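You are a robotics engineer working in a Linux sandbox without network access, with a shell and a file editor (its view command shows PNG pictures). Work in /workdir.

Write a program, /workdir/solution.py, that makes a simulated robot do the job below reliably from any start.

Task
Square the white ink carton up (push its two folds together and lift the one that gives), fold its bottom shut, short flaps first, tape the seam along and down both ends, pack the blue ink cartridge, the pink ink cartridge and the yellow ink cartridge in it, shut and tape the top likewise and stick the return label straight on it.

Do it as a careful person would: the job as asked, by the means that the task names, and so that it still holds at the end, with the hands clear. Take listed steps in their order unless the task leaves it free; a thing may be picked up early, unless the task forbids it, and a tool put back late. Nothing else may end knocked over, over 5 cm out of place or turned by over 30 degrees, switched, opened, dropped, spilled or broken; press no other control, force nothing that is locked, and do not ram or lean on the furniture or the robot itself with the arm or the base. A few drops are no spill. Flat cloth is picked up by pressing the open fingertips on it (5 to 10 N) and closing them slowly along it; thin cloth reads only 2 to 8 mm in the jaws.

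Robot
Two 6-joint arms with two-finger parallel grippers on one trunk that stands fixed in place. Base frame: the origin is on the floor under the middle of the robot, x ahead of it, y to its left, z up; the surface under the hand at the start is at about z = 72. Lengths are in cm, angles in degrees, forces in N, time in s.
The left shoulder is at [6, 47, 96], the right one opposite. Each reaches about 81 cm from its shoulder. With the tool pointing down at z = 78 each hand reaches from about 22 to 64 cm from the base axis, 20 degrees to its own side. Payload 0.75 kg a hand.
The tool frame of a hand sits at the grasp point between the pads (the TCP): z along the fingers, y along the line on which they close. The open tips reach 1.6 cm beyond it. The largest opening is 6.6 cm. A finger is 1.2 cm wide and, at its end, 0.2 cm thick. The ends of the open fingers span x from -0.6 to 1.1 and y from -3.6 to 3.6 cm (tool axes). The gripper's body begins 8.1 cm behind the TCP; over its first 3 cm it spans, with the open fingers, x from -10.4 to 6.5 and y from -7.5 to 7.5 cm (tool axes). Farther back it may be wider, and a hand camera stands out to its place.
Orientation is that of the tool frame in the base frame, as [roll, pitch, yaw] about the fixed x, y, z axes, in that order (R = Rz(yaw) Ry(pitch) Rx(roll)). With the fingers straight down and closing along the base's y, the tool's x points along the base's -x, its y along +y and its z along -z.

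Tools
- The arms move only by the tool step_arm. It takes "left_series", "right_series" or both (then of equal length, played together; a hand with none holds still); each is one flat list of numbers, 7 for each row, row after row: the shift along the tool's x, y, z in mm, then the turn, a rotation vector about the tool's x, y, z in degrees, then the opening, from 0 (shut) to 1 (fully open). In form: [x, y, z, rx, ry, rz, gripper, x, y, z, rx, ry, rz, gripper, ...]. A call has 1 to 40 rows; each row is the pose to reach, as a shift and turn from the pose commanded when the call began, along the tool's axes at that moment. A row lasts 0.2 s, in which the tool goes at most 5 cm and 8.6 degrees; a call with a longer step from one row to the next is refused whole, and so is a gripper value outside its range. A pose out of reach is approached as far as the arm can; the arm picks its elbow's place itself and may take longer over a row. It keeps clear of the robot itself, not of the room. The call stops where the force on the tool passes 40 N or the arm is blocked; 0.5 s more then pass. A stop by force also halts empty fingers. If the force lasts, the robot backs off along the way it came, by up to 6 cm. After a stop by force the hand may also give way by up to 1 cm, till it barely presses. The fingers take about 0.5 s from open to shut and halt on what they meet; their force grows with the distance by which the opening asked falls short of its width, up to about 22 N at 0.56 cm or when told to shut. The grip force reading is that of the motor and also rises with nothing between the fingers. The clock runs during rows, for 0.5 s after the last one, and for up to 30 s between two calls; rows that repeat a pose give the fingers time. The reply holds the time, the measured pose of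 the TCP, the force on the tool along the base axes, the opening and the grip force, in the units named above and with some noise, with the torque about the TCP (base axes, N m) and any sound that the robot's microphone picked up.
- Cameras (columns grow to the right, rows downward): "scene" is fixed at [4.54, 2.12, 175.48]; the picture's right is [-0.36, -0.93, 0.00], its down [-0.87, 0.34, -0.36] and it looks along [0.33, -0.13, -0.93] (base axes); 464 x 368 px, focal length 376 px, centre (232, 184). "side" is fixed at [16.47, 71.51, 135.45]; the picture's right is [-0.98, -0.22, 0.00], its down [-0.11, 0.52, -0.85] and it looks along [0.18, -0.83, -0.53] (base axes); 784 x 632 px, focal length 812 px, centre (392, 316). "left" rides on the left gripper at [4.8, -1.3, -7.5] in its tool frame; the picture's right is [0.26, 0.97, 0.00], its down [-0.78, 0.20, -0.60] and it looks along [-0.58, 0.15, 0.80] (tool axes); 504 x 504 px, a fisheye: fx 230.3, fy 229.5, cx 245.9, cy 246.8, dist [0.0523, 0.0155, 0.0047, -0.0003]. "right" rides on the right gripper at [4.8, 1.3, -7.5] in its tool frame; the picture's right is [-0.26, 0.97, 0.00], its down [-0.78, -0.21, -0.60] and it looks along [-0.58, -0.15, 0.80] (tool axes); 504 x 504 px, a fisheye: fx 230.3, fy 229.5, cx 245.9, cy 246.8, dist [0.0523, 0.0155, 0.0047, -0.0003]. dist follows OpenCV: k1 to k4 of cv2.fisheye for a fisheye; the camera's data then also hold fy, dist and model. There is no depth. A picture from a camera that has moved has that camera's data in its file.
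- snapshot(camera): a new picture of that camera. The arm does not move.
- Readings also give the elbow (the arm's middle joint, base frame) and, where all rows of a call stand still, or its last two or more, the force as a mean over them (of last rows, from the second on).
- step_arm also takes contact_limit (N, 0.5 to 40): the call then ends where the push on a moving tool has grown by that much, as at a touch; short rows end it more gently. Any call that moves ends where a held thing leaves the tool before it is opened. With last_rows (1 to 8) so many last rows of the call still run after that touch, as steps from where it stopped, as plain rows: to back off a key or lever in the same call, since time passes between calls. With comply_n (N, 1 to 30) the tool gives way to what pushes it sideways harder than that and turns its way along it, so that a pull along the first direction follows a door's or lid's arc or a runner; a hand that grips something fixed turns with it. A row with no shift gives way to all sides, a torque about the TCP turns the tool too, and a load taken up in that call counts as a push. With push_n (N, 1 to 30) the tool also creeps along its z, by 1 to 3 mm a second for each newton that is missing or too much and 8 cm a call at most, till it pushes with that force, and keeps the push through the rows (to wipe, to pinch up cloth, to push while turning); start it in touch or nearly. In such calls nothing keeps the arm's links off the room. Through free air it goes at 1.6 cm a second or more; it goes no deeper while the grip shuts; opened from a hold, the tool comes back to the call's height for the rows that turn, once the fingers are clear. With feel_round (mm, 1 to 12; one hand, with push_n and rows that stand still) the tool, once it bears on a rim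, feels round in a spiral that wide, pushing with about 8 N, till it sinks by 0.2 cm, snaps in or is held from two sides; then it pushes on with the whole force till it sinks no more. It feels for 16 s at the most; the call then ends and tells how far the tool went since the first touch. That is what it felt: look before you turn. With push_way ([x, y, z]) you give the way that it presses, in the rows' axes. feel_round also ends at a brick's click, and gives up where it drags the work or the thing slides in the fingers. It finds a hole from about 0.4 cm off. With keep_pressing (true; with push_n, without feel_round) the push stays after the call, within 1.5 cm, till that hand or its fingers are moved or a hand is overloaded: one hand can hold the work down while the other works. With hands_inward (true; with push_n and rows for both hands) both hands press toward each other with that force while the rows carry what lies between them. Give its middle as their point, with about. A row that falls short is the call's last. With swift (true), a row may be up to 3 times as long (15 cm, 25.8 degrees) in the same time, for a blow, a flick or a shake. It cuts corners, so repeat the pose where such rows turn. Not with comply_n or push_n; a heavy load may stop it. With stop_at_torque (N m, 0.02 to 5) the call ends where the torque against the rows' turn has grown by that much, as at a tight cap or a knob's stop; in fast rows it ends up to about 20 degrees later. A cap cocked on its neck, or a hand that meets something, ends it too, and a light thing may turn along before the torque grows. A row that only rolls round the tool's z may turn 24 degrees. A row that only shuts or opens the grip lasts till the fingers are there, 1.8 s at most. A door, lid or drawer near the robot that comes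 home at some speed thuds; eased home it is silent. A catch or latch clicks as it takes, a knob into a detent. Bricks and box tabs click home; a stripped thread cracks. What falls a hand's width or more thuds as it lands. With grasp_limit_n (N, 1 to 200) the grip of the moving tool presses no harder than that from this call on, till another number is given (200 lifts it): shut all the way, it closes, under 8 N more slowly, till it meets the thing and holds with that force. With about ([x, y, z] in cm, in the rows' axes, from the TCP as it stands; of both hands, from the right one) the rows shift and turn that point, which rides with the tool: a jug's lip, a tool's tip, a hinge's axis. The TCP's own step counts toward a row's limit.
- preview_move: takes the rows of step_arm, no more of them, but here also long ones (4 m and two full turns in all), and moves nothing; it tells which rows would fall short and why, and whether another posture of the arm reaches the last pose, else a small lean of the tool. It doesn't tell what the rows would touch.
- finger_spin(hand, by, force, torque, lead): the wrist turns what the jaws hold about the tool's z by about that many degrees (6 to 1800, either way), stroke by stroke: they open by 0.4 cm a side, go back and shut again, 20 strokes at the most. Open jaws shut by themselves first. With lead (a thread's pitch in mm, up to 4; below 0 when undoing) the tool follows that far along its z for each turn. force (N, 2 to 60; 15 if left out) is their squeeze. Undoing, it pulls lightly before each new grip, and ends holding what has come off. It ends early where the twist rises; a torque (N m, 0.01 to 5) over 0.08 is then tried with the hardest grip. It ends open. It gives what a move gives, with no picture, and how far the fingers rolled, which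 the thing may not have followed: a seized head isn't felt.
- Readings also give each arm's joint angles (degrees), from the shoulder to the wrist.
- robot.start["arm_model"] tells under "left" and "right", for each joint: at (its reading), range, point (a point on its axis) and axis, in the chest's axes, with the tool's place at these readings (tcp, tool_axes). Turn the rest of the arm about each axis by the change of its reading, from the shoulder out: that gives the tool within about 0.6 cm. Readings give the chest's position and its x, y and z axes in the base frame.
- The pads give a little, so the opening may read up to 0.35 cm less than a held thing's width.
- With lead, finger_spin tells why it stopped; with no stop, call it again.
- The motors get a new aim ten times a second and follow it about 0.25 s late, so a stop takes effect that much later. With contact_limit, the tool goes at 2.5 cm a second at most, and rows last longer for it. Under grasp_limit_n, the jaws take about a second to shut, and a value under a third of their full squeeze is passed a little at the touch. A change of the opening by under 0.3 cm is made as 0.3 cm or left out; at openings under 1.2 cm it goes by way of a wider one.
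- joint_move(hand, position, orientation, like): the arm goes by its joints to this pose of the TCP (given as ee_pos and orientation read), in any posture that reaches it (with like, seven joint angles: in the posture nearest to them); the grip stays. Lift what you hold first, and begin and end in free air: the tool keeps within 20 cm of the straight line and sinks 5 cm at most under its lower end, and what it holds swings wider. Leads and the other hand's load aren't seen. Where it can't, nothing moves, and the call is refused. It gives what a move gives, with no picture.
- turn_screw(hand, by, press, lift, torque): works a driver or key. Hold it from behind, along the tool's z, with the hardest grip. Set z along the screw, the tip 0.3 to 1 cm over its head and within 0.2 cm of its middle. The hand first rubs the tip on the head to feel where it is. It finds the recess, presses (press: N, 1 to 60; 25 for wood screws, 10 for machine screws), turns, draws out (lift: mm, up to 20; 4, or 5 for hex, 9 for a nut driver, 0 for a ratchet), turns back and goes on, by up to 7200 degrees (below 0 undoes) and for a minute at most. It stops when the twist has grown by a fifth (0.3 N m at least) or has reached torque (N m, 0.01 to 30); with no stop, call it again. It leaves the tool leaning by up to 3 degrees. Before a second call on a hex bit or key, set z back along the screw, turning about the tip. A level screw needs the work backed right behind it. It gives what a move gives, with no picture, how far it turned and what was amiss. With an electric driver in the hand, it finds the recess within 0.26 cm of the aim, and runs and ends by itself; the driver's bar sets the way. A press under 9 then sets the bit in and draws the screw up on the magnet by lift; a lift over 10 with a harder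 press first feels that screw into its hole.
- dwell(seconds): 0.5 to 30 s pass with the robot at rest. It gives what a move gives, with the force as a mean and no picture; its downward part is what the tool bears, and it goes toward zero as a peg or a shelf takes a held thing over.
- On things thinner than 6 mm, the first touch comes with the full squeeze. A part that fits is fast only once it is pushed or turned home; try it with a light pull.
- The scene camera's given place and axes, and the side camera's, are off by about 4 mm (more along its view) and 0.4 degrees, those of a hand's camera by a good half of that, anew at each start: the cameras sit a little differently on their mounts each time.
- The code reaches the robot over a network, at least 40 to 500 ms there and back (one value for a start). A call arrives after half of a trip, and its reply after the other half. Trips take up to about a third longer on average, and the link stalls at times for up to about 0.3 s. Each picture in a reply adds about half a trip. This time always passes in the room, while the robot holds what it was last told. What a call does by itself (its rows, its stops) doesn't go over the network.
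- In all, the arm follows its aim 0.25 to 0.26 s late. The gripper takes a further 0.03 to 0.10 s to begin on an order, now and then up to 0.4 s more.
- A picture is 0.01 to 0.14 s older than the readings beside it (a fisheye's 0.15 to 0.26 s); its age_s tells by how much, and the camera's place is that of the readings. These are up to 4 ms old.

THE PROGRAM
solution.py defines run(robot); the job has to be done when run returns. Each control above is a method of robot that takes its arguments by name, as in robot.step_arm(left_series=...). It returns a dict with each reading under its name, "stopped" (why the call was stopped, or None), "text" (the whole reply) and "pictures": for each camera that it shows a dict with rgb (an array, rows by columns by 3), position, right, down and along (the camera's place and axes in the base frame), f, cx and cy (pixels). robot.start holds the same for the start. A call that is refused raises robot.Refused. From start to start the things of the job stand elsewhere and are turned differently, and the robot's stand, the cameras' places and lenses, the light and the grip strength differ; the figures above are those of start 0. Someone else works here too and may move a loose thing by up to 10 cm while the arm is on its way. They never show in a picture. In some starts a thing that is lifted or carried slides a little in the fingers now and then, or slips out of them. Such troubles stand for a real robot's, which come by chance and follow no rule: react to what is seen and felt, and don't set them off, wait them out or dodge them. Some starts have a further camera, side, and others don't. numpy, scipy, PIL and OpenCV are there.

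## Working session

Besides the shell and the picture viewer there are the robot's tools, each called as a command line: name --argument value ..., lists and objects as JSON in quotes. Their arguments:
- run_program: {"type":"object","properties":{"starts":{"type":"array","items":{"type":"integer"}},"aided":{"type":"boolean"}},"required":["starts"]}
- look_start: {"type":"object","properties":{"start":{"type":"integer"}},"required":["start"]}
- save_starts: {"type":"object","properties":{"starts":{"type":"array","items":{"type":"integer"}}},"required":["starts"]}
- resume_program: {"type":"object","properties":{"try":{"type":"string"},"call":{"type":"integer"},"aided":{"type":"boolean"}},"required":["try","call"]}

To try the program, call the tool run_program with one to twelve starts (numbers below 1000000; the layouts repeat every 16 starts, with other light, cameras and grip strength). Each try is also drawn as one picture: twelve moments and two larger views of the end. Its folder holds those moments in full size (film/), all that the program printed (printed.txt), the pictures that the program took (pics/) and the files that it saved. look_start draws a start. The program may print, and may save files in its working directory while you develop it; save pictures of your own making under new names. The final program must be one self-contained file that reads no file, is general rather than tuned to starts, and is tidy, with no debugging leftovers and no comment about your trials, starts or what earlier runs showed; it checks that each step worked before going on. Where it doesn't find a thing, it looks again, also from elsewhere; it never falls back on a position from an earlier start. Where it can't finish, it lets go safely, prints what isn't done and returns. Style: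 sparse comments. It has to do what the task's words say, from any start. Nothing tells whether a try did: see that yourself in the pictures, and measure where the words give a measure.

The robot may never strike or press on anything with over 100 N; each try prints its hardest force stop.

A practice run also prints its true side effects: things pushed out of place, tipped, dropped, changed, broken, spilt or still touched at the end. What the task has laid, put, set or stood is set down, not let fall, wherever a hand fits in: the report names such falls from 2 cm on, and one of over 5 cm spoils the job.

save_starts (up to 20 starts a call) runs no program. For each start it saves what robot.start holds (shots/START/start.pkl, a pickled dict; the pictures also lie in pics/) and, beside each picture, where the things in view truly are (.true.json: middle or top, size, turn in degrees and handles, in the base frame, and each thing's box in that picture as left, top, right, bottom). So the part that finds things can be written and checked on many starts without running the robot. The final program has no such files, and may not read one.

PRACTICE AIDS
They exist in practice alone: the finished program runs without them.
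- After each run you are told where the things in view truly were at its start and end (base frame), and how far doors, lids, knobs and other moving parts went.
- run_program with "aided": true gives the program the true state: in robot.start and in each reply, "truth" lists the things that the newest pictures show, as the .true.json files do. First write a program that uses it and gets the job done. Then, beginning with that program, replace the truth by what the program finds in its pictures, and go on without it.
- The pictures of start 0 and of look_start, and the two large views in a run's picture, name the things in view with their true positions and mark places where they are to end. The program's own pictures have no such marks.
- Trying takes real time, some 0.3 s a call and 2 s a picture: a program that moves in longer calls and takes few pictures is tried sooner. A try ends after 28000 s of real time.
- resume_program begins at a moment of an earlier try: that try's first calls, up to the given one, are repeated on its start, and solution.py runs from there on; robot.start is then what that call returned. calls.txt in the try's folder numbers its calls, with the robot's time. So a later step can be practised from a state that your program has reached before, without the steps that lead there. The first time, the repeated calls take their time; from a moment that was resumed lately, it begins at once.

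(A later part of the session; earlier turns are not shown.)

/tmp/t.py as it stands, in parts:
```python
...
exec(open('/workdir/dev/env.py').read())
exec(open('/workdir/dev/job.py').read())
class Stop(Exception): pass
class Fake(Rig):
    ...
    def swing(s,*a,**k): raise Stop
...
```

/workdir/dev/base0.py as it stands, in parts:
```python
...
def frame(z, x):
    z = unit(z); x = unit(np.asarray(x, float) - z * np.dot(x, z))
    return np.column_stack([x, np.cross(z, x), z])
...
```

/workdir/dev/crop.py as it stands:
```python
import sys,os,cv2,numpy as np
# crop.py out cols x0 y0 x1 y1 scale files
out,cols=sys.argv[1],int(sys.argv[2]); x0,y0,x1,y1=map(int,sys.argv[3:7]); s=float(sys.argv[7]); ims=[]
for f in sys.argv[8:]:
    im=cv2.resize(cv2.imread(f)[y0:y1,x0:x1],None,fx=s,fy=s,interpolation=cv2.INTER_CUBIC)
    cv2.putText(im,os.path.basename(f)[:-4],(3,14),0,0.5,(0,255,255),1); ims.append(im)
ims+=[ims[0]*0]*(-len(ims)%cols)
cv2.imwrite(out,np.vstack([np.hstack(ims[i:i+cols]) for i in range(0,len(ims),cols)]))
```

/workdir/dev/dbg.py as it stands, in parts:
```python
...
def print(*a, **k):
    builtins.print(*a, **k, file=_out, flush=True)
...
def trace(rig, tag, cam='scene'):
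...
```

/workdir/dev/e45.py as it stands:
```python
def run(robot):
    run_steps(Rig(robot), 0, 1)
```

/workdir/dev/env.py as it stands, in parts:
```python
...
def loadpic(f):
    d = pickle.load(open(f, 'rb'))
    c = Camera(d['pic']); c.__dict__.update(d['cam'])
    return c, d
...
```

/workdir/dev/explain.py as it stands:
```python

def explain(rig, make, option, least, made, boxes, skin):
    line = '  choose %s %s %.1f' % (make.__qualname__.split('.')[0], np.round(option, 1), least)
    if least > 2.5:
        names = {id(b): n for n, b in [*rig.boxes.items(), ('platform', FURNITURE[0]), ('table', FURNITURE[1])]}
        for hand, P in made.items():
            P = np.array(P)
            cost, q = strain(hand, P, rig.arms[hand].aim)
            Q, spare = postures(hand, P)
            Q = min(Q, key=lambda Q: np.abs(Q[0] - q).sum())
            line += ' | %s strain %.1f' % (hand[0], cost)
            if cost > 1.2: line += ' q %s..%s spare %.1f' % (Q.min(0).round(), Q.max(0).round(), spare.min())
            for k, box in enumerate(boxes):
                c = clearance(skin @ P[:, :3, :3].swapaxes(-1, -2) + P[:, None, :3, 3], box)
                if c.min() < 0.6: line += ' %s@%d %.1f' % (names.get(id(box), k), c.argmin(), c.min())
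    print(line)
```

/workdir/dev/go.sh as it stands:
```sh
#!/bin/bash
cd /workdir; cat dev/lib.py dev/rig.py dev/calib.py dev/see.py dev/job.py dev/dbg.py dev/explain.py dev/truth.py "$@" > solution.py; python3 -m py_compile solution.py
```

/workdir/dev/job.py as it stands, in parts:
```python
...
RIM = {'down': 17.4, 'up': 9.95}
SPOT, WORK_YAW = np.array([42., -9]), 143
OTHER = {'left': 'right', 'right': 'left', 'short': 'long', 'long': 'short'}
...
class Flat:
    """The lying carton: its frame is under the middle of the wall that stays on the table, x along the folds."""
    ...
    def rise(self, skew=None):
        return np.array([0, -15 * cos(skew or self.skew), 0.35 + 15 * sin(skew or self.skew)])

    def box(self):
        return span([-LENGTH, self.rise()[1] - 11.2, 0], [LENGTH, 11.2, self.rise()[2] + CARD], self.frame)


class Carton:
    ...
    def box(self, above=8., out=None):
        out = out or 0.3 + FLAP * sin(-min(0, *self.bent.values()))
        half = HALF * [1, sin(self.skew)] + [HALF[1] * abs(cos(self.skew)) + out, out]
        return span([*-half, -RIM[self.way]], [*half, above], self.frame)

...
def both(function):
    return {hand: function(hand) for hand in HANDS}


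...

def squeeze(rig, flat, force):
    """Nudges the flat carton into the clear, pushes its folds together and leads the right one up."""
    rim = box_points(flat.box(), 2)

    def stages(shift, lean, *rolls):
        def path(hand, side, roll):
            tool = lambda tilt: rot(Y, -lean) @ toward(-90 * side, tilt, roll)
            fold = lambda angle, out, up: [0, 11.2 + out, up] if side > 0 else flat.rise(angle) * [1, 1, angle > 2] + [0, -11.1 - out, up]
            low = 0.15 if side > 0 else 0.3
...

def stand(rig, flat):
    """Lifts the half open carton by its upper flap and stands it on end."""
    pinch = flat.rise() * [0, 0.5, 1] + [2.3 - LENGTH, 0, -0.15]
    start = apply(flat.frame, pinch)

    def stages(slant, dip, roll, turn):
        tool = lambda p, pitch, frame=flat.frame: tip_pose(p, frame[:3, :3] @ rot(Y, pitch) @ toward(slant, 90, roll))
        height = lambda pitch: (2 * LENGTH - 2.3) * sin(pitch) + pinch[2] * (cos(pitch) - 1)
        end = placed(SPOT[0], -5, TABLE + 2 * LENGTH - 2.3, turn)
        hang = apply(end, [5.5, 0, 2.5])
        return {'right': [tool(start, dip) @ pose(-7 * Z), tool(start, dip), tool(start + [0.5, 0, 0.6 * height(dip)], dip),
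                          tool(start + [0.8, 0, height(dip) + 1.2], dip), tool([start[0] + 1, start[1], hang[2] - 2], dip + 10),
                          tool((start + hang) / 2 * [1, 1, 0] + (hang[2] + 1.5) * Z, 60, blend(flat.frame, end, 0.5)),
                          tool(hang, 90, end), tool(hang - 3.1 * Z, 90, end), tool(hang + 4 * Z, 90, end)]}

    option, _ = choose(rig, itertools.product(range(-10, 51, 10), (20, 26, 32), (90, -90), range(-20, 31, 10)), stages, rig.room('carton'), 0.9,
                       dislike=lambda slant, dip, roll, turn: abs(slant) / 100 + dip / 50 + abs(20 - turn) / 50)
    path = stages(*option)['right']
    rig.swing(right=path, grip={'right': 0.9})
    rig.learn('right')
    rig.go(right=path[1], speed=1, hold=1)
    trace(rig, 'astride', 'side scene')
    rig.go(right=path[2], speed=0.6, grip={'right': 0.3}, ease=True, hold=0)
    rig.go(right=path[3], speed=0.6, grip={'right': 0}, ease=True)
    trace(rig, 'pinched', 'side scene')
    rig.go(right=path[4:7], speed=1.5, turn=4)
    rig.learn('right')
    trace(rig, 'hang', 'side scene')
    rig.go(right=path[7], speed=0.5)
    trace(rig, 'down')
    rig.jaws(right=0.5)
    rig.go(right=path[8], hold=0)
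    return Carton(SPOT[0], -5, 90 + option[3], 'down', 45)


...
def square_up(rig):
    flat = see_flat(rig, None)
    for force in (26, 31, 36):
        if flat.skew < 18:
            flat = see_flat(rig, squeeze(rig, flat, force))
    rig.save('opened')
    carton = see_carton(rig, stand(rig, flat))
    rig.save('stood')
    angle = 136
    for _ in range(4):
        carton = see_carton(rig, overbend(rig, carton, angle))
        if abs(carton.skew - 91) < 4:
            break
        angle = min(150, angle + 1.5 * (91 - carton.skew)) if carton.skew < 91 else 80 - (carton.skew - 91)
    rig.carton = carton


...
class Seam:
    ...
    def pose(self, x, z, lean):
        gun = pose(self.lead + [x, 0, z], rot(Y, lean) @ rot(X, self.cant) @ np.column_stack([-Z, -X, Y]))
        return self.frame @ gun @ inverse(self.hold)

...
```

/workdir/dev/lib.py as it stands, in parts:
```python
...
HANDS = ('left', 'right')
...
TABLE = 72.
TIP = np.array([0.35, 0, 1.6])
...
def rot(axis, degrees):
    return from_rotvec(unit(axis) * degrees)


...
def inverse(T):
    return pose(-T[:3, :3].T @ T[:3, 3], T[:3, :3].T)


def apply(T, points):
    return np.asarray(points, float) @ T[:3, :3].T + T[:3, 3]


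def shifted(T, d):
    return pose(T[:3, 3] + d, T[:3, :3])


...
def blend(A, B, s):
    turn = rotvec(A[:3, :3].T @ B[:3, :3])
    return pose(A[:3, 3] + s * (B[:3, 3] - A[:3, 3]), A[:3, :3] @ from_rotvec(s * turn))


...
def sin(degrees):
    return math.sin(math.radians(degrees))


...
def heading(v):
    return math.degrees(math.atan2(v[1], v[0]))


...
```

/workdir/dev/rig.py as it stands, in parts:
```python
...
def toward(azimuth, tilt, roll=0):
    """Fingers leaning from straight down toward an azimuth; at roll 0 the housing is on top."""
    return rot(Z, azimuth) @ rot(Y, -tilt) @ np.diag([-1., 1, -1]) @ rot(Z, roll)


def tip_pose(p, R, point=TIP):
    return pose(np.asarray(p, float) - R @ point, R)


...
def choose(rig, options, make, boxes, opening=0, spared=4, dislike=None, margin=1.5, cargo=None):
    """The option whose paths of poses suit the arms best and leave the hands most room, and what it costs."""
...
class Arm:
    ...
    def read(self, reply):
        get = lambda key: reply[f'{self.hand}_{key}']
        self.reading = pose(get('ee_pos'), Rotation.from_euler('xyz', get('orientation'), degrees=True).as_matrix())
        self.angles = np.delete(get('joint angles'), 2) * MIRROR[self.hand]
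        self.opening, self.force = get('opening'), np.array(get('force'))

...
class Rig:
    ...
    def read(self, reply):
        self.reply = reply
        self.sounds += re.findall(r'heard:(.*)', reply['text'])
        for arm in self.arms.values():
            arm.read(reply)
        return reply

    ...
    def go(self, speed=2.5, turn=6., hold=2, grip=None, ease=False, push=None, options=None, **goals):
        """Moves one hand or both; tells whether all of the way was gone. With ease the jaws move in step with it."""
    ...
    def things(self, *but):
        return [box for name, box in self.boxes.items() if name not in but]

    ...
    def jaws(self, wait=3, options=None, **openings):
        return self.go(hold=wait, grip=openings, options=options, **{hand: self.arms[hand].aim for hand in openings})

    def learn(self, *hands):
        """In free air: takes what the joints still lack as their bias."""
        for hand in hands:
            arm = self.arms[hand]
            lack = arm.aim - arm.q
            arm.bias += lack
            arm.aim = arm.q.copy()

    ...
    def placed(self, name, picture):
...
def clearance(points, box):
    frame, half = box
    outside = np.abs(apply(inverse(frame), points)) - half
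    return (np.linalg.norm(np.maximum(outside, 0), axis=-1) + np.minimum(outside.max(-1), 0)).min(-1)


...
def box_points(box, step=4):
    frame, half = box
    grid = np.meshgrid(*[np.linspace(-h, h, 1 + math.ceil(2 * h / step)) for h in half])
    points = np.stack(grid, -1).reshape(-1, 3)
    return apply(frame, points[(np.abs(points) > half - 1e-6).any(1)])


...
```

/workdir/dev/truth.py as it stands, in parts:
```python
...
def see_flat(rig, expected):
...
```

```bash
cd /workdir; python3 - <<'EOF'
s = open('dev/job.py').read()
a, b = s.index('def squeeze('), s.index('def stand(')
s = s[:a] + '''def draw_clear(rig, flat):
    """Draws the flat carton, a hand pressing on either end, to where both folds can be reached."""
    rim = apply(inverse(flat.frame), box_points(flat.box(), 2))
    room = lambda frame: min(clearance(apply(frame, rim), box) for box in rig.things('carton'))
    frames = lambda x, y, yaw, first: [flat.frame, shifted(flat.frame, first * Y), placed(x, y, TABLE, yaw)]

    def dislike(x, y, yaw, first):
        A, B, C = frames(x, y, yaw, first)
        crowded = max(0, 1.5 - min(room(blend(B, C, s)) for s in np.linspace(0.15, 1, 6))) + max(0, 3 - room(C)) / 3
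        return 3 * crowded + (abs(x - CLEAR[0]) + abs(y - CLEAR[1]) + abs(yaw - CLEAR[2]) / 3 + abs(first) / 2) / 4

    way = frames(*min(itertools.product((41, 42.5), range(0, 9, 2), (0, 4, 8), (0, 2, -2)), key=lambda place: dislike(*place)))

    def path(hand, y, height):
        def pressing(*orientation):
            tool = lambda frame, z: frame @ tip_pose([-1, y, height + z], toward(*orientation))
            return {hand: [tool(way[0], 9), *[tool(frame, 0) for frame in way], tool(way[-1], 9)]}

        return pressing(*choose(rig, itertools.product(range(0, 360, 20), (5, 14), (0, 180)), pressing, rig.room('carton'), 0.5)[0])[hand]

    paths = {'left': path('left', 8, 0.8), 'right': path('right', -22.5, 1.1)}
    to = lambda *numbers: both(lambda hand: [paths[hand][k] for k in numbers])
    rig.swing(**paths, grip=both(lambda hand: 0.5))
    rig.learn(*HANDS)
    rig.go(**to(1), speed=1.2, hold=0)
    rig.go(**to(1), push=both(lambda hand: -5 * Z), hold=1)
    rig.go(**to(2, 3), speed=0.8, turn=2, hold=2)
    trace(rig, 'drawn')
    rig.go(**to(3), push=both(lambda hand: 0 * Z), hold=0)
    rig.go(**to(4), hold=0)
    return Flat(*way[-1][:2, 3], heading(way[-1][:3, 0]))


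def squeeze(rig, flat, force):
    """Pushes the folds together and lifts the right one with the pad of a finger."""
    left_fold = lambda out, up: [-3, 11.3 + out, up]
    right_fold = lambda skew, out, up: flat.rise(skew) + [-3, -11.1 - out, up - 0.65]

    def stop(lean, roll):
        places = [(1.3, 12, 25), (1.3, 2, 25), (1.3, 0.15, 25), *[(0, 0.15, tilt) for tilt in (25, 25, 28, 33, 36)], (0.5, 13, 36)]
        return {'left': [flat.frame @ tip_pose(left_fold(out, up), rot(Y, -lean) @ toward(-90, tilt, roll)) for out, up, tilt in places]}

    def lifter(lean, roll):
        places = [(2, 1.2, 12, 17), (2, 1.2, 2, 17), (2, 1.2, 0, 17), (2, 0, 0, 17), (22, 0, 0, 17), (40, 0, 0, 22), (60, 0, -0.3, 25), (78, 0, -0.6, 25), (40, 3, 8, 22)]
        return {'right': [flat.frame @ tip_pose(right_fold(*place), rot(Y, -lean) @ toward(90, tilt, roll), TIP + 3.3 * sin(roll) * Y) for *place, tilt in places]}

    path = {}
    for make, opening in ((stop, 0), (lifter, 1)):
        option, _ = choose(rig, itertools.product((0, 10, 20), (90, -90)), make, rig.room('carton'), opening, dislike=lambda lean, roll: lean / 50)
        path.update(make(*option))
    to = lambda *numbers: both(lambda hand: [path[hand][k] for k in numbers])
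    inward = lambda force: {'left': -force * flat.frame[:3, 1] - 4 * Z, 'right': force * flat.frame[:3, 1]}
    rig.swing(**path, grip={'left': 0, 'right': 1})
    rig.go(**to(1), speed=1.5)
    rig.learn(*HANDS)
    rig.go(**to(2, 3), speed=0.5, hold=1)
    trace(rig, 'touch', 'side scene')
    rig.go(**to(3), push=inward(9), hold=1)
    trace(rig, 'pinched')
    rig.go(**to(4), speed=0.5, hold=1)
    trace(rig, 'lifted', 'side scene')
    for part in (0.7, 0.85, 1):
        rig.go(**to(4), push=inward(part * force), hold=1)
        trace(rig, 'squeezed')
    rig.go(**to(5), push=inward(5), speed=0.6, hold=1)
    trace(rig, 'a40')
    rig.go(**to(6, 7), push=inward(1), speed=0.8, hold=8)
    trace(rig, 'a80', 'side scene')
    rig.go(**to(6, 5), push=inward(0), speed=1, hold=0)
    rig.go(**to(8), push=both(lambda hand: 0 * Z), speed=1.5, hold=0)
    return Flat(*flat.frame[:2, 3], heading(flat.frame[:3, 0]), 33)


''' + s[b:]
s = s.replace("SPOT, WORK_YAW = np.array([42., -9]), 143", "SPOT, WORK_YAW, CLEAR = np.array([42., -9]), 143, (42.5, 4, 8)")
s = s.replace("[tool(start, dip) @ pose(-7 * Z), tool(start, dip), tool(start + [0.5, 0, 0.6 * height(dip)], dip),",
              "[tool(start + 9 * Z - 4.5 * flat.frame[:3, 0], dip), tool(start + Z - 4.5 * flat.frame[:3, 0], dip),\n                          tool(start, dip), tool(start + [0.5, 0, 0.6 * height(dip)], dip),")
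s = s.replace("""    rig.go(right=path[1], speed=1, hold=1)
    trace(rig, 'astride', 'side scene')
    rig.go(right=path[2], speed=0.6, grip={'right': 0.3}, ease=True, hold=0)
    rig.go(right=path[3], speed=0.6, grip={'right': 0}, ease=True)
    trace(rig, 'pinched', 'side scene')
    rig.go(right=path[4:7], speed=1.5, turn=4)
    rig.learn('right')
    trace(rig, 'hang', 'side scene')
    rig.go(right=path[7], speed=0.5)
    trace(rig, 'down')
    rig.jaws(right=0.5)
    rig.go(right=path[8], hold=0)
""", """    rig.go(right=path[1:3], speed=1, hold=1)
    trace(rig, 'astride', 'side scene')
    rig.go(right=path[3], speed=0.6, grip={'right': 0.3}, ease=True, hold=0)
    rig.go(right=path[4], speed=0.6, grip={'right': 0}, ease=True)
    trace(rig, 'pinched', 'side scene')
    rig.go(right=path[5:8], speed=1.5, turn=4)
    rig.learn('right')
    trace(rig, 'hang', 'side scene')
    rig.go(right=path[8], speed=0.5)
    trace(rig, 'down')
    rig.jaws(right=0.5)
    rig.go(right=path[9], hold=0)
""")
s = s.replace("""    flat = see_flat(rig, None)
""", """    flat = see_flat(rig, draw_clear(rig, see_flat(rig, None)))
""")
open('dev/job.py', 'w').write(s)
s = open('/tmp/t.py').read()
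s = s[:s.index("    f2=Flat")] + '''    try: draw_clear(rig, flat)
    except Stop: pass
    f1=Flat(*rig.way[-1][:2,3], heading(rig.way[-1][:3,0])); f2=Flat(*rig.way[-1][:2,3], heading(rig.way[-1][:3,0]),33)
    print('   ->', rig.way[1][1,3]-rig.way[0][1,3], f1.frame[:2,3], round(heading(f1.frame[:3,0])), time.time()-t0)
    for fn in (lambda: squeeze(rig,f1,20), lambda: stand(rig,f2)):
        try: fn()
        except Stop: pass
R=toward(90,17,90); print(R@(3.3*Y))
'''
s = s.replace("exec(open('/workdir/dev/job.py').read())", "exec(open('/workdir/dev/job.py').read().replace('    def path(hand, y, height):', '    rig.way=way\\n    def path(hand, y, height):'))")
open('/tmp/t.py', 'w').write(s)
EOF
python3 /tmp/t.py 2>&1 | sed 's/  */ /g' | grep -v 'draw_clear.* [01]\.[0-9]$'
```

```text
0 [37.8 0. ] 0
 -> 0.0 [42.5 4. ] 8 0.3356766700744629
 choose squeeze [ 10 -90] 1.9
 choose squeeze [ 0 90] 8.1 | r strain 0.1 pink ink cartridge@1 -1.3
 choose stand [ 50 26 -90 10] 1.6
1 [39.9 3.86] 2
 -> 0.0 [42.5 4. ] 8 0.2909536361694336
 choose squeeze [ 0 -90] 0.4
 choose squeeze [ 0 90] 5.4 | r strain 0.1 pink ink cartridge@2 -0.6
 choose stand [ 50 26 -90 10] 1.6
2 [42.8 0. ] 0
 -> 0.0 [42.5 4. ] 8 0.33116745948791504
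 choose squeeze [ 0 90] 0.7
 choose squeeze [ 0 90] 8.8 | r strain 0.1 yellow ink cartridge@3 -1.5
 choose stand [ 50 26 -90 10] 1.6
3 [47.48 3.49] -13
 -> 0.0 [42.5 4. ] 8 0.32668042182922363
 choose squeeze [ 0 90] 0.7
 choose squeeze [ 0 90] 8.7 | r strain 0.1 yellow ink cartridge@1 -1.5
 choose stand [ 50 26 -90 10] 1.6
4 [37.8 0. ] 0
 -> 0.0 [42.5 4. ] 8 0.32381415367126465
 choose squeeze [ 10 -90] 1.9
 choose squeeze [ 0 90] 7.0 | r strain 0.1 yellow ink cartridge@3 -1.0
 choose stand [ 50 26 -90 10] 1.6
5 [37.8 0. ] 0
 -> 0.0 [42.5 4. ] 8 0.278806209564209
 choose squeeze [ 10 -90] 1.9
 choose squeeze [ 0 90] 0.1
 choose stand [ 50 26 -90 10] 1.6
6 [37.8 0. ] 0
 -> 0.0 [42.5 4. ] 8 0.33258843421936035
 choose squeeze [ 10 -90] 1.9
 choose squeeze [ 0 90] 3.3 | r strain 0.1 yellow ink cartridge@2 -0.1
 choose stand [ 50 26 -90 10] 1.6
7 [44. -0.9] 0
 -> 0.0 [42.5 4. ] 8 0.28597164154052734
 choose squeeze [ 0 -90] 0.4
 choose squeeze [ 0 90] 6.4 | r strain 0.1 pink ink cartridge@1 -0.9
 choose stand [ 50 26 -90 10] 1.6
8 [49. 1.89] -21
 -> 0.0 [41. 4.] 8 0.32232666015625
 choose squeeze [ 0 -90] 0.5
 choose squeeze [10 90] 7.1 | r strain 0.4 blue ink cartridge@2 0.5 pink ink cartridge@2 -0.9
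 choose stand [ 50 26 -90 10] 2.0
9 [46.03 0.46] -20
 -> 2.0 [42.5 4. ] 8 0.32757115364074707
 choose squeeze [ 0 -90] 0.4
 choose squeeze [ 0 90] 7.9 | r strain 0.1 yellow ink cartridge@3 -1.3
 choose stand [ 50 26 -90 10] 1.6
10 [40.28 8.77] 6
 -> 0.0 [42.5 4. ] 8 0.2793312072753906
 choose squeeze [ 0 -90] 0.4
 choose squeeze [10 90] 7.9 | r strain 0.3 yellow ink cartridge@1 -1.2
 choose stand [ 50 26 -90 10] 1.6
11 [47.8 0. ] 0
 -> 0.0 [42.5 4. ] 8 0.32497572898864746
 choose squeeze [ 0 -90] 0.4
 choose squeeze [20 90] 3.9 | r strain 1.1 blue ink cartridge@2 0.3 yellow ink cartridge@2 0.1
 choose stand [ 50 26 -90 10] 1.6
12 [37.8 0. ] 0
 -> 0.0 [42.5 4. ] 8 0.3220400810241699
 choose squeeze [ 10 -90] 1.9
 choose squeeze [ 0 90] 2.1
 choose stand [ 50 26 -90 10] 1.6
13 [37.8 0. ] 0
 -> 0.0 [42.5 4. ] 8 0.32835960388183594
 choose squeeze [ 10 -90] 1.9
 choose squeeze [10 90] 7.3 | r strain 0.3 pink ink cartridge@2 0.5 yellow ink cartridge@2 -1.0
 choose stand [ 50 26 -90 10] 1.6
14 [46.29 4.76] -3
 -> 0.0 [42.5 4. ] 8 0.32514047622680664
 choose squeeze [ 10 -90] 1.9
 choose squeeze [ 0 90] 7.8 | r strain 0.1 yellow ink cartridge@3 -1.2
 choose stand [ 50 26 -90 10] 1.6
15 [44.35 -1.43] 19
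 -> 0.0 [41. 4.] 0 0.32763075828552246
 choose squeeze [ 0 90] 0.5
 choose squeeze [ 0 90] 8.3 | r strain 0.2 blue ink cartridge@2 -1.4
 choose stand [ 50 20 -90 10] 7.0 | r strain 0.5 platform@1 -0.7
[-0. 3.16 0.96]
```

```bash
cd /workdir; sed -i 's/TIP + 3.3 \* sin(roll) \* Y/TIP - 3.3 * sin(roll) * Y/; s/itertools.product((41, 42.5), range(0, 9, 2), (0, 4, 8), (0, 2, -2))/itertools.product((41, 42.5, 44), range(0, 9, 2), (0, 4, 8), (0, 2, -2))/; s/itertools.product(range(-10, 51, 10), (20, 26, 32), (90, -90), range(-20, 31, 10))/itertools.product(range(-10, 51, 10), (20, 26, 32, 38), (90, -90), range(-20, 31, 10))/; s/(abs(x - CLEAR\[0\]) + abs(y/(2 * abs(x - CLEAR[0]) + abs(y/' dev/job.py; python3 /tmp/t.py 2>&1 | sed 's/  */ /g' | grep -v 'choose.* [01]\.[0-9]$' | cut -c1-120; bash dev/go.sh dev/e45.py
```

```text
0 [37.8 0. ] 0
 -> 0.0 [42.5 4. ] 8 0.46441221237182617
1 [39.9 3.86] 2
 -> 0.0 [42.5 4. ] 8 0.4005570411682129
2 [42.8 0. ] 0
 -> 0.0 [42.5 4. ] 8 0.4626750946044922
3 [47.48 3.49] -13
 -> 0.0 [42.5 4. ] 8 0.4635450839996338
4 [37.8 0. ] 0
 -> 0.0 [42.5 4. ] 8 0.4757578372955322
5 [37.8 0. ] 0
 -> 0.0 [42.5 4. ] 8 0.4061458110809326
6 [37.8 0. ] 0
 -> 0.0 [42.5 4. ] 8 0.46317315101623535
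7 [44. -0.9] 0
 -> 0.0 [42.5 4. ] 8 0.4072916507720947
8 [49. 1.89] -21
 -> 0.0 [42.5 4. ] 8 0.4653892517089844
9 [46.03 0.46] -20
 -> 2.0 [42.5 4. ] 8 0.48060178756713867
 choose squeeze [ 0 90] 2.5
10 [40.28 8.77] 6
 -> 0.0 [42.5 4. ] 8 0.4237494468688965
11 [47.8 0. ] 0
 -> 0.0 [42.5 4. ] 8 0.4708740711212158
12 [37.8 0. ] 0
 -> 0.0 [42.5 4. ] 8 0.4572019577026367
13 [37.8 0. ] 0
 -> 0.0 [42.5 4. ] 8 0.4577140808105469
14 [46.29 4.76] -3
 -> 0.0 [42.5 4. ] 8 0.46817517280578613
15 [44.35 -1.43] 19
 -> 0.0 [42.5 4. ] 0 0.4616363048553467
[-0. 3.16 0.96]
```

run_program --starts '[0,3,9,15]' --aided true

```text
start 0: the program crashed; ended at 55 s after 28 calls; force stops 0; side effects: none; picture: runs/069_start0/film.png
truly, at the start (base frame, cm): white ink carton middle [37.8, 0.0, 72.2], turned -90.0 degrees; blue ink cartridge middle [24.3, -34.0, 74.6], turned 3.0 degrees; white ink carton inside top [33.3, 0.0, 79.8], turned -90.0 degrees; pink ink cartridge middle [45.3, -34.6, 74.6], turned -123.0 degrees; yellow ink cartridge middle [35.0, -33.7, 74.6], turned 21.0 degrees; return label middle [45.3, 25.5, 79.5], turned -90.0 degrees; white ink carton left wall middle [37.8, 3.5, 72.8], turned to 2.0 degrees (shut 90.0, open 0.0); white ink carton left bottom flap middle [29.3, 3.5, 72.8], turned to 0.0 degrees (shut 90.0, open 0.0); white ink carton front bottom flap middle [28.9, 0.0, 72.2], turned to 0.0 degrees (shut 90.0, open 0.0); white ink carton left top flap middle [46.3, 3.5, 72.8], turned to 0.0 degrees (shut 90.0, open 0.0); blue tape gun middle [41.2, -47.3, 74.9], turned -2.0 degrees; white ink carton front top flap middle [46.7, 0.0, 72.2], turned to 0.0 degrees (shut 90.0, open 0.0); white ink carton right bottom flap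 middle [29.3, -18.5, 72.4], turned to -0.0 degrees (shut 90.0, open 0.0); white ink carton back wall middle [37.8, -15.0, 73.1], turned to 178.0 degrees (shut 90.0, open 0.0); white ink carton back bottom flap middle [28.9, -15.0, 73.1], turned to 0.0 degrees (shut 90.0, open 0.0); label feeder middle [47.9, 25.5, 75.7], turned -90.0 degrees
truly, at the end (base frame, cm): white ink carton middle [37.8, 0.0, 72.2], turned -90.0 degrees; blue ink cartridge middle [24.3, -34.0, 74.6], turned 3.0 degrees; white ink carton inside top [33.3, 0.0, 79.8], turned -90.0 degrees; pink ink cartridge middle [45.3, -34.6, 74.6], turned -123.0 degrees; yellow ink cartridge middle [35.0, -33.7, 74.6], turned 21.0 degrees; return label middle [45.3, 25.5, 79.5], turned -90.0 degrees; blue tape gun middle [41.2, -47.3, 74.9], turned -2.0 degrees
truly, parts that move: white ink carton left wall turns from 90 (shut) to 0 (open) degrees: 2 at the start, 2 to 2 on the way, 2 at the end; white ink carton left bottom flap turns from 90 (shut) to 0 (open) degrees: 0 at the start, 0 to 0 on the way, 0 at the end; white ink carton front bottom flap turns from 90 (shut) to 0 (open) degrees: 0 at the start, 0 to 0 on the way, 0 at the end; white ink carton left top flap turns from 90 (shut) to 0 (open) degrees: 0 at the start, 0 to 0 on the way, 0 at the end; white ink carton front top flap turns from 90 (shut) to 0 (open) degrees: 0 at the start, 0 to 0 on the way, 0 at the end; white ink carton right bottom flap turns from 90 (shut) to 0 (open) degrees: -0 at the start, -0 to -0 on the way, -0 at the end; white ink carton back wall turns from 90 (shut) to 0 (open) degrees: 178 at the start, 178 to 178 on the way, 178 at the end; white ink carton back bottom flap turns from 90 (shut) to 0 (open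) degrees: 0 at the start, 0 to 0 on the way, 0 at the end
Traceback (most recent call last):
  File "solution.py", line 1628, in run
    run_steps(Rig(robot), 0, 1)
    ~~~~~~~~~^^^^^^^^^^^^^^^^^^
  File "solution.py", line 1554, in run_steps
    step(rig)
    ~~~~^^^^^
  File "solution.py", line 1377, in survey
    see_room(rig)
    ~~~~~~~~^^^^^
  File "solution.py", line 1579, in see_room
    rig.boxes['feeder'] = rig.boxes.pop('label feeder')
                          ~~~~~~~~~~~~~^^^^^^^^^^^^^^^^
KeyError: 'label feeder'

start 3: the program crashed; ended at 63 s after 28 calls; force stops 0; side effects: none; picture: runs/069_start3/film.png
truly, at the start (base frame, cm): white ink carton middle [47.5, 3.5, 72.2], turned -103.0 degrees; blue ink cartridge middle [29.3, -34.0, 74.6], turned 3.0 degrees; white ink carton inside top [43.1, 4.5, 79.8], turned -103.0 degrees; pink ink cartridge middle [36.0, -34.0, 74.6], turned -2.0 degrees; yellow ink cartridge middle [45.2, -32.6, 74.6], turned -74.0 degrees; return label middle [50.3, 25.5, 79.5], turned -90.0 degrees; white ink carton left bottom flap middle [40.0, 8.8, 72.8], turned to 0.0 degrees (shut 90.0, open 0.0); white ink carton front bottom flap middle [38.8, 5.4, 72.2], turned to 0.0 degrees (shut 90.0, open 0.0); white ink carton left wall middle [48.3, 6.9, 72.8], turned to 2.0 degrees (shut 90.0, open 0.0); white ink carton left top flap middle [56.5, 5.1, 72.8], turned to 0.0 degrees (shut 90.0, open 0.0); white ink carton front top flap middle [56.2, 1.5, 72.2], turned to 0.0 degrees (shut 90.0, open 0.0); white ink carton back bottom flap middle [35.6, -9.2, 73.1], turned to 0.0 degrees (shut 90.0, open 0.0); label feeder middle [52.9, 25.5, 75.7], turned -90.0 degrees; white ink carton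 back wall middle [44.2, -11.1, 73.1], turned to 178.0 degrees (shut 90.0, open 0.0); white ink carton right bottom flap middle [35.2, -12.7, 72.4], turned to -0.0 degrees (shut 90.0, open 0.0); blue tape gun middle [46.2, -47.3, 74.9], turned -2.0 degrees
truly, at the end (base frame, cm): white ink carton middle [47.5, 3.5, 72.2], turned -103.0 degrees; blue ink cartridge middle [29.3, -34.0, 74.6], turned 3.0 degrees; white ink carton inside top [43.1, 4.5, 79.8], turned -103.0 degrees; pink ink cartridge middle [36.0, -34.0, 74.6], turned -2.0 degrees; yellow ink cartridge middle [45.2, -32.6, 74.6], turned -74.0 degrees; return label middle [50.3, 25.5, 79.5], turned -90.0 degrees; blue tape gun middle [46.2, -47.3, 74.9], turned -2.0 degrees
truly, parts that move: white ink carton left bottom flap turns from 90 (shut) to 0 (open) degrees: 0 at the start, 0 to 0 on the way, 0 at the end; white ink carton front bottom flap turns from 90 (shut) to 0 (open) degrees: 0 at the start, 0 to 0 on the way, 0 at the end; white ink carton left wall turns from 90 (shut) to 0 (open) degrees: 2 at the start, 2 to 2 on the way, 2 at the end; white ink carton left top flap turns from 90 (shut) to 0 (open) degrees: 0 at the start, 0 to 0 on the way, 0 at the end; white ink carton front top flap turns from 90 (shut) to 0 (open) degrees: 0 at the start, 0 to 0 on the way, 0 at the end; white ink carton back bottom flap turns from 90 (shut) to 0 (open) degrees: 0 at the start, 0 to 0 on the way, 0 at the end; white ink carton back wall turns from 90 (shut) to 0 (open) degrees: 178 at the start, 178 to 178 on the way, 178 at the end; white ink carton right bottom flap turns from 90 (shut) to 0 (open) degrees: -0 at the start, -0 to -0 on the way, -0 at the end
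Traceback (most recent call last):
  File "solution.py", line 1628, in run
    run_steps(Rig(robot), 0, 1)
    ~~~~~~~~~^^^^^^^^^^^^^^^^^^
  File "solution.py", line 1554, in run_steps
    step(rig)
    ~~~~^^^^^
  File "solution.py", line 1377, in survey
    see_room(rig)
    ~~~~~~~~^^^^^
  File "solution.py", line 1579, in see_room
    rig.boxes['feeder'] = rig.boxes.pop('label feeder')
                          ~~~~~~~~~~~~~^^^^^^^^^^^^^^^^
KeyError: 'label feeder'

start 9: the program crashed; ended at 54 s after 28 calls; force stops 0; side effects: none; picture: runs/069_start9/film.png
truly, at the start (base frame, cm): white ink carton middle [46.0, 0.5, 72.2], turned -110.0 degrees; blue ink cartridge middle [36.4, -32.3, 74.6], turned 18.0 degrees; white ink carton inside top [41.8, 2.0, 79.8], turned -110.0 degrees; pink ink cartridge middle [63.5, -29.2, 74.6], turned -27.0 degrees; yellow ink cartridge middle [44.2, -31.6, 74.6], turned 2.0 degrees; return label middle [59.1, 26.6, 79.5], turned -58.0 degrees; white ink carton left bottom flap middle [39.2, 6.7, 72.8], turned to 0.0 degrees (shut 90.0, open 0.0); white ink carton front bottom flap middle [37.7, 3.5, 72.2], turned to 0.0 degrees (shut 90.0, open 0.0); white ink carton left wall middle [47.2, 3.8, 72.8], turned to 2.0 degrees (shut 90.0, open 0.0); white ink carton back wall middle [41.0, -13.6, 73.1], turned to 178.0 degrees (shut 90.0, open 0.0); white ink carton back top flap middle [49.3, -16.6, 73.1], turned to 0.0 degrees (shut 90.0, open 0.0); white ink carton back bottom flap middle [32.6, -10.6, 73.1], turned to 0.0 degrees (shut 90.0, open 0.0); white ink carton left top flap middle [55.2, 1.0, 72.8], turned to 0.0 degrees (shut 90.0, open 0.0); white ink carton front top flap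 middle [54.4, -2.5, 72.2], turned to 0.0 degrees (shut 90.0, open 0.0); blue tape gun middle [62.7, -45.0, 74.9], turned -3.0 degrees; label feeder middle [61.3, 28.0, 75.7], turned -58.0 degrees
truly, at the end (base frame, cm): white ink carton middle [46.0, 0.5, 72.2], turned -110.0 degrees; blue ink cartridge middle [36.4, -32.3, 74.6], turned 18.0 degrees; white ink carton inside top [41.8, 2.0, 79.8], turned -110.0 degrees; pink ink cartridge middle [63.5, -29.2, 74.6], turned -27.0 degrees; yellow ink cartridge middle [44.2, -31.6, 74.6], turned 2.0 degrees; return label middle [59.1, 26.6, 79.5], turned -58.0 degrees
truly, parts that move: white ink carton left bottom flap turns from 90 (shut) to 0 (open) degrees: 0 at the start, 0 to 0 on the way, 0 at the end; white ink carton front bottom flap turns from 90 (shut) to 0 (open) degrees: 0 at the start, 0 to 0 on the way, 0 at the end; white ink carton left wall turns from 90 (shut) to 0 (open) degrees: 2 at the start, 2 to 2 on the way, 2 at the end; white ink carton back wall turns from 90 (shut) to 0 (open) degrees: 178 at the start, 178 to 178 on the way, 178 at the end; white ink carton back top flap turns from 90 (shut) to 0 (open) degrees: 0 at the start, 0 to 0 on the way, 0 at the end; white ink carton back bottom flap turns from 90 (shut) to 0 (open) degrees: 0 at the start, 0 to 0 on the way, 0 at the end; white ink carton left top flap turns from 90 (shut) to 0 (open) degrees: 0 at the start, 0 to 0 on the way, 0 at the end; white ink carton front top flap turns from 90 (shut) to 0 (open) degrees: 0 at the start, 0 to 0 on the way, 0 at the end
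Traceback (most recent call last):
  File "solution.py", line 1628, in run
    run_steps(Rig(robot), 0, 1)
    ~~~~~~~~~^^^^^^^^^^^^^^^^^^
  File "solution.py", line 1554, in run_steps
    step(rig)
    ~~~~^^^^^
  File "solution.py", line 1377, in survey
    see_room(rig)
    ~~~~~~~~^^^^^
  File "solution.py", line 1578, in see_room
    rig.boxes['gun'] = rig.boxes.pop('blue tape gun')
                       ~~~~~~~~~~~~~^^^^^^^^^^^^^^^^^
KeyError: 'blue tape gun'

start 15: the program crashed; ended at 58 s after 28 calls; force stops 0; side effects: none; picture: runs/069_start15/film.png
truly, at the start (base frame, cm): blue ink cartridge middle [38.2, -34.1, 74.6], turned 23.0 degrees; white ink carton inside top [40.1, -2.9, 79.8], turned -71.0 degrees; pink ink cartridge middle [48.0, -35.5, 74.6], turned 1.0 degrees; yellow ink cartridge middle [56.5, -33.1, 74.6], turned -7.0 degrees; return label middle [49.8, 27.1, 79.5], turned -56.0 degrees; white ink carton left bottom flap middle [35.1, -0.9, 72.8], turned to 0.0 degrees (shut 90.0, open 0.0); white ink carton front bottom flap middle [35.9, -4.4, 72.2], turned to 0.0 degrees (shut 90.0, open 0.0); white ink carton left wall middle [43.2, 1.8, 72.8], turned to 2.0 degrees (shut 90.0, open 0.0); white ink carton back bottom flap middle [40.7, -18.6, 73.1], turned to 0.0 degrees (shut 90.0, open 0.0); white ink carton right bottom flap middle [42.2, -21.8, 72.4], turned to -0.0 degrees (shut 90.0, open 0.0); white ink carton left top flap middle [51.2, 4.5, 72.8], turned to 0.0 degrees (shut 90.0, open 0.0); white ink carton right wall middle [50.2, -19.1, 72.4], turned to 2.0 degrees (shut 90.0, open 0.0); white ink carton back wall middle [49.1, -15.7, 73.1], turned to 178.0 degrees (shut 90.0, open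 0.0); white ink carton front top flap middle [52.7, 1.3, 72.2], turned to 0.0 degrees (shut 90.0, open 0.0); blue tape gun middle [55.4, -47.8, 74.9], turned 0.0 degrees; label feeder middle [51.9, 28.5, 75.7], turned -56.0 degrees
truly, at the end (base frame, cm): blue ink cartridge middle [38.2, -34.1, 74.6], turned 23.0 degrees; white ink carton inside top [40.1, -2.9, 79.8], turned -71.0 degrees; pink ink cartridge middle [48.0, -35.5, 74.6], turned 1.0 degrees; yellow ink cartridge middle [56.5, -33.1, 74.6], turned -7.0 degrees; return label middle [49.8, 27.1, 79.5], turned -56.0 degrees; blue tape gun middle [55.4, -47.8, 74.9], turned 0.0 degrees
truly, parts that move: white ink carton left bottom flap turns from 90 (shut) to 0 (open) degrees: 0 at the start, 0 to 0 on the way, 0 at the end; white ink carton front bottom flap turns from 90 (shut) to 0 (open) degrees: 0 at the start, 0 to 0 on the way, 0 at the end; white ink carton left wall turns from 90 (shut) to 0 (open) degrees: 2 at the start, 2 to 2 on the way, 2 at the end; white ink carton back bottom flap turns from 90 (shut) to 0 (open) degrees: 0 at the start, 0 to 0 on the way, 0 at the end; white ink carton right bottom flap turns from 90 (shut) to 0 (open) degrees: -0 at the start, -0 to -0 on the way, -0 at the end; white ink carton left top flap turns from 90 (shut) to 0 (open) degrees: 0 at the start, 0 to 0 on the way, 0 at the end; white ink carton right wall turns from 90 (shut) to 0 (open) degrees: 2 at the start, 2 to 2 on the way, 2 at the end; white ink carton back wall turns from 90 (shut) to 0 (open) degrees: 178 at the start, 178 to 178 on the way, 178 at the end
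Traceback (most recent call last):
  File "solution.py", line 1628, in run
    run_steps(Rig(robot), 0, 1)
    ~~~~~~~~~^^^^^^^^^^^^^^^^^^
  File "solution.py", line 1554, in run_steps
    step(rig)
    ~~~~^^^^^
  File "solution.py", line 1377, in survey
    see_room(rig)
    ~~~~~~~~^^^^^
  File "solution.py", line 1579, in see_room
    rig.boxes['feeder'] = rig.boxes.pop('label feeder')
                          ~~~~~~~~~~~~~^^^^^^^^^^^^^^^^
KeyError: 'label feeder'
```

```bash
cd /workdir; ls runs | tail -4; cut -c1-170 runs/069_start0/out.txt
```

```text
069_start0
069_start15
069_start3
069_start9
#### 0 find the things
{'left': 781, 'right': 752} 0.0133079961420537 [-0.01 -1.03  0.25 -0.52  0.07 -0.12] 
 [[-0.28  0.18 -0.19  0.58 -0.49  1.97  0.14  0.01 -0.38 -0.23 -0.21 -0.06]
 [ 0.14  0.16  0.03 -0.85  0.01 -3.06  0.08  0.45 -0.12  0.08 -0.45  0.01]]
```

```bash
cd /workdir; python3 - <<'EOF'
import cv2, numpy as np
fs=['runs/069_start%d/room028_scene.png'%s for s in (0,3,9,15)]
ims=[cv2.resize(cv2.imread(f)[:270],None,fx=1.7,fy=1.7,interpolation=cv2.INTER_CUBIC) for f in fs]
cv2.imwrite('/tmp/a.png',np.vstack([np.hstack(ims[:2]),np.hstack(ims[2:])]))
ims=[cv2.imread(f'shots/{s}/pics/000_scene.png')[:260] for s in (1,2,4,5,6,7,8,10,12,13,14,11)]
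cv2.imwrite('/tmp/b.png',np.vstack([np.hstack(ims[i:i+3]) for i in range(0,12,3)]))
EOF
```

```text
(no output)
```

View /tmp/a.png

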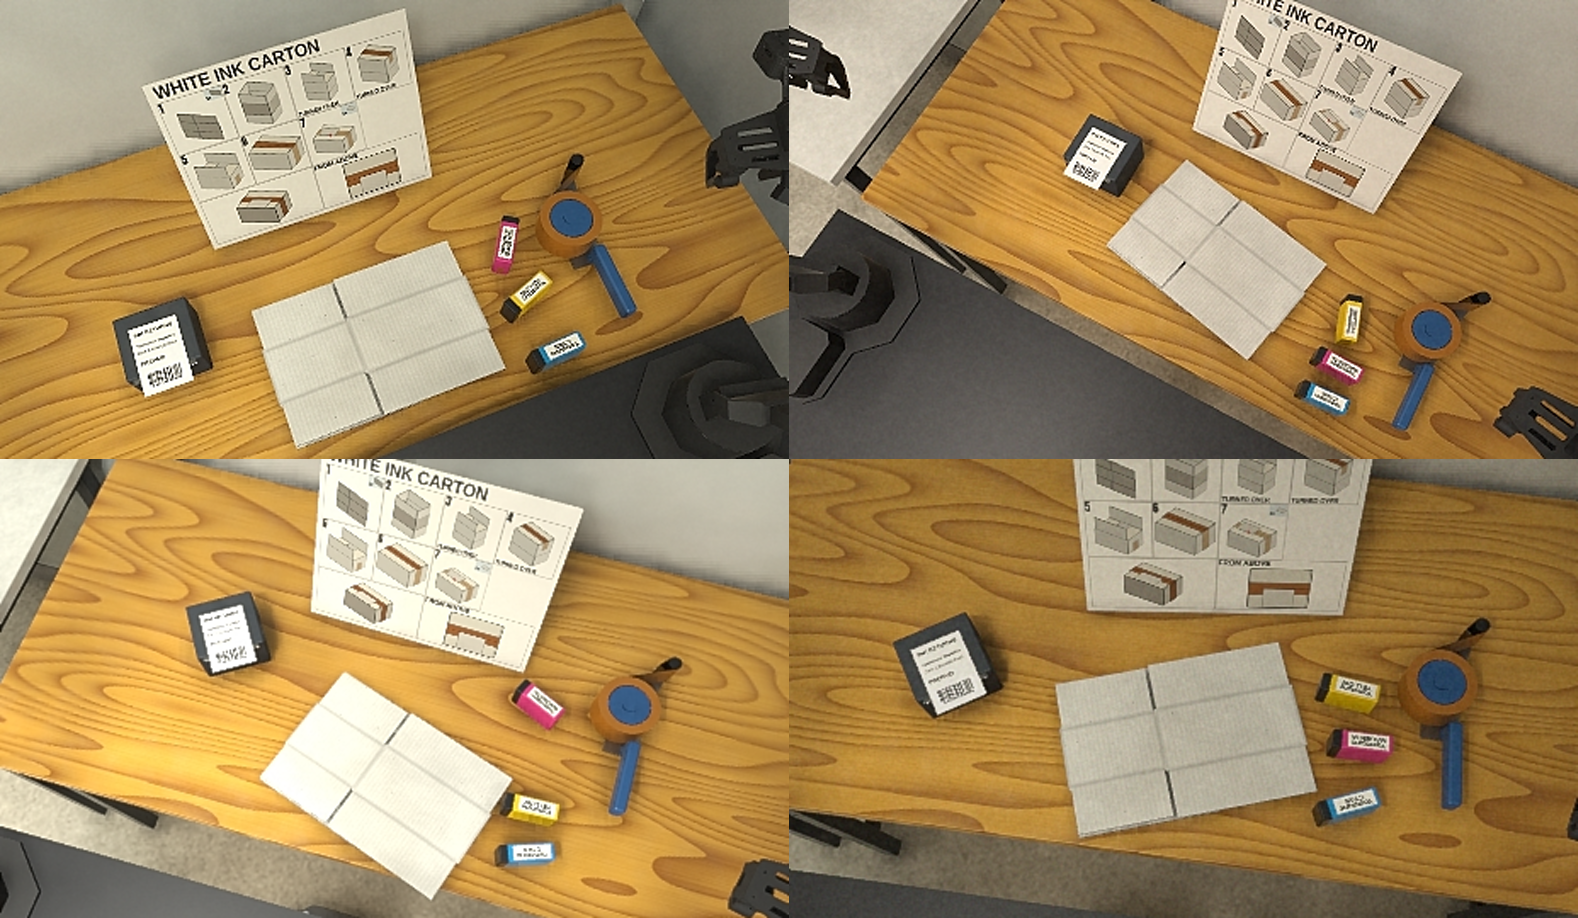

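View /tmp/b.png

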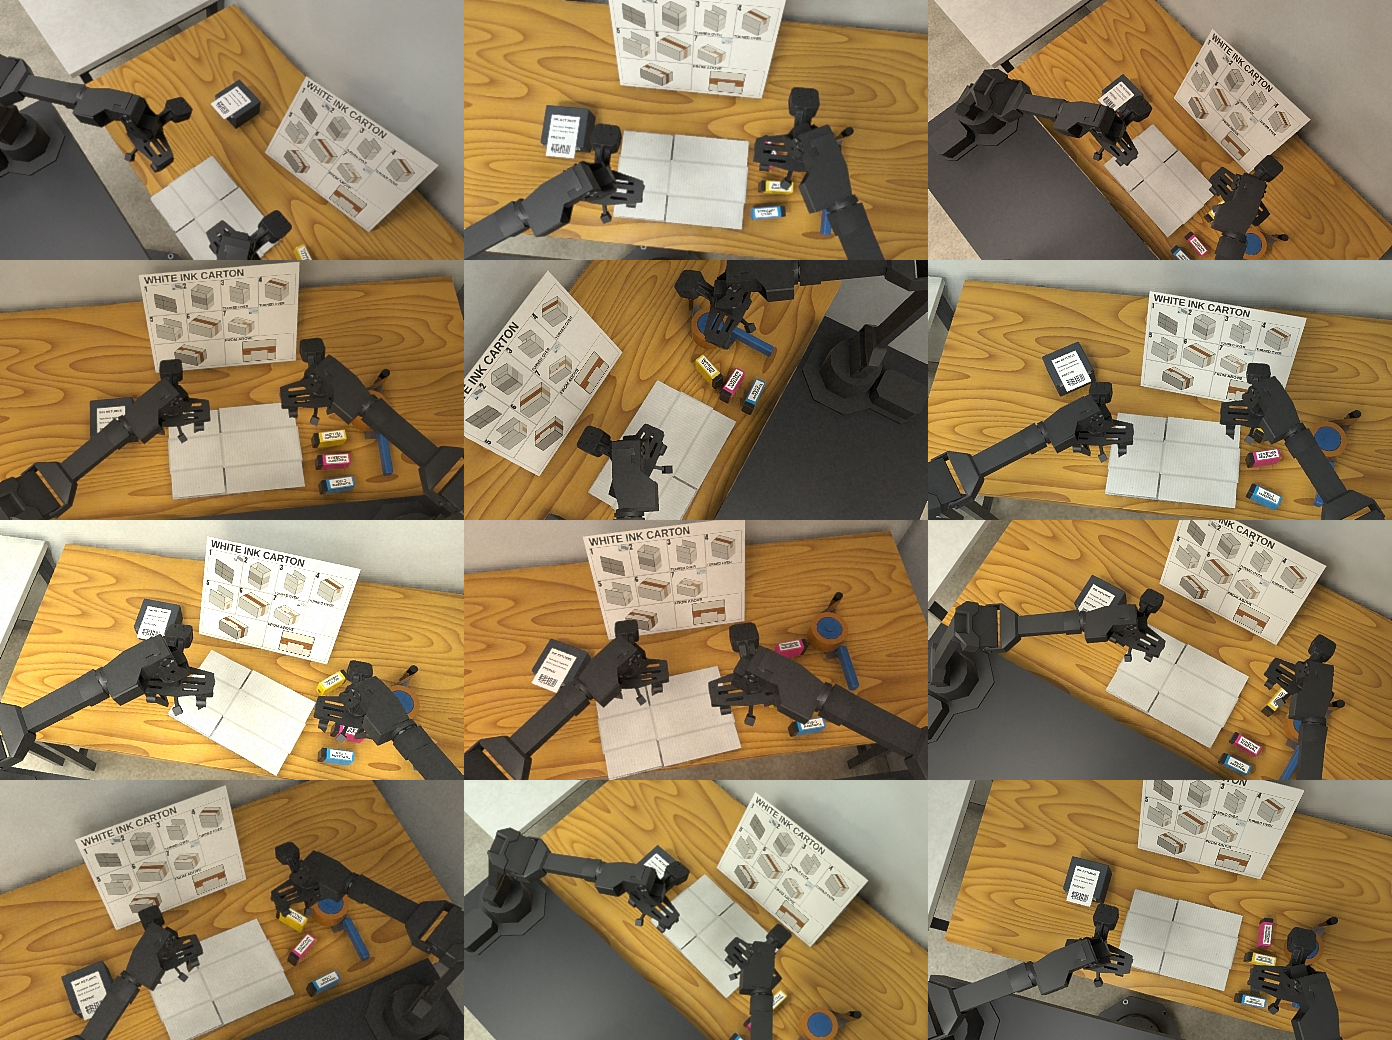

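```bash
cd /workdir; cat > /tmp/l.py <<'EOF'
exec(open('/workdir/dev/env.py').read())
out=[]
for f in sorted(glob.glob('runs/0[3-6]*/*_scene.pkl')):
    c,d=loadpic(f)
    if d['truth'] and int(f[5:8])>=37:
        far=min(abs(d['at'][h][1,3]+5) for h in HANDS)
        if far>22: out.append(f); print(f[5:], round(far), end='; ')
EOF
python3 /tmp/l.py; cd runs; python3 ../dev/crop.py /tmp/a.png 4 170 90 350 250 2.1 037_start11/s_scene.png 037_start11/b80_scene.png 054_start11/s0_scene.png 056_start11/s0_scene.png 058_start11/see_scene.png 060_start11/s0_scene.png 060_start11/03end_scene.png 068_start11/11end_scene.png
```

```text
046_start11/g_scene.pkl 44; 047_start11/s0_scene.pkl 44; 050_start11/g_scene.pkl 44; 051_start11/s0_scene.pkl 44; 052_start11/s0_scene.pkl 44; 057_start11/05gripped_scene.pkl 29; 057_start11/08gripped_scene.pkl 29; 057_start11/11gripped_scene.pkl 29; 058_start11/03gripped_scene.pkl 29; 058_start11/06gripped_scene.pkl 29; 058_start11/09gripped_scene.pkl 29; 060_start11/03end_scene.pkl 47; 060_start11/see_scene.pkl 47; 061_start11/s0_scene.pkl 42; 062_start11/s0_scene.pkl 47; 062_start11/see_scene.pkl 47; 065_start11/s0_scene.pkl 42; 066_start11/see_scene.pkl 47; 067_start11/01near_scene.pkl 31; 067_start11/02at_scene.pkl 30; 067_start11/03pinched_scene.pkl 30; 067_start11/04pull_scene.pkl 30; 067_start11/05up_scene.pkl 30; 067_start11/06off_scene.pkl 30; 067_start11/s0_scene.pkl 47; 067_start11/s1_scene.pkl 47; 067_start11/see_scene.pkl 47; 068_start11/11end_scene.pkl 47; 068_start11/s0_scene.pkl 30; 069_start0/p002_scene.pkl 47; 069_start0/room028_scene.pkl 47; 069_start15/p002_scene.pkl 47; 069_start15/room028_scene.pkl 47; 069_start3/p002_scene.pkl 47; 069_start3/room028_scene.pkl 47; 069_start9/p002_scene.pkl 47; 069_start9/room028_scene.pkl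 47; 
```

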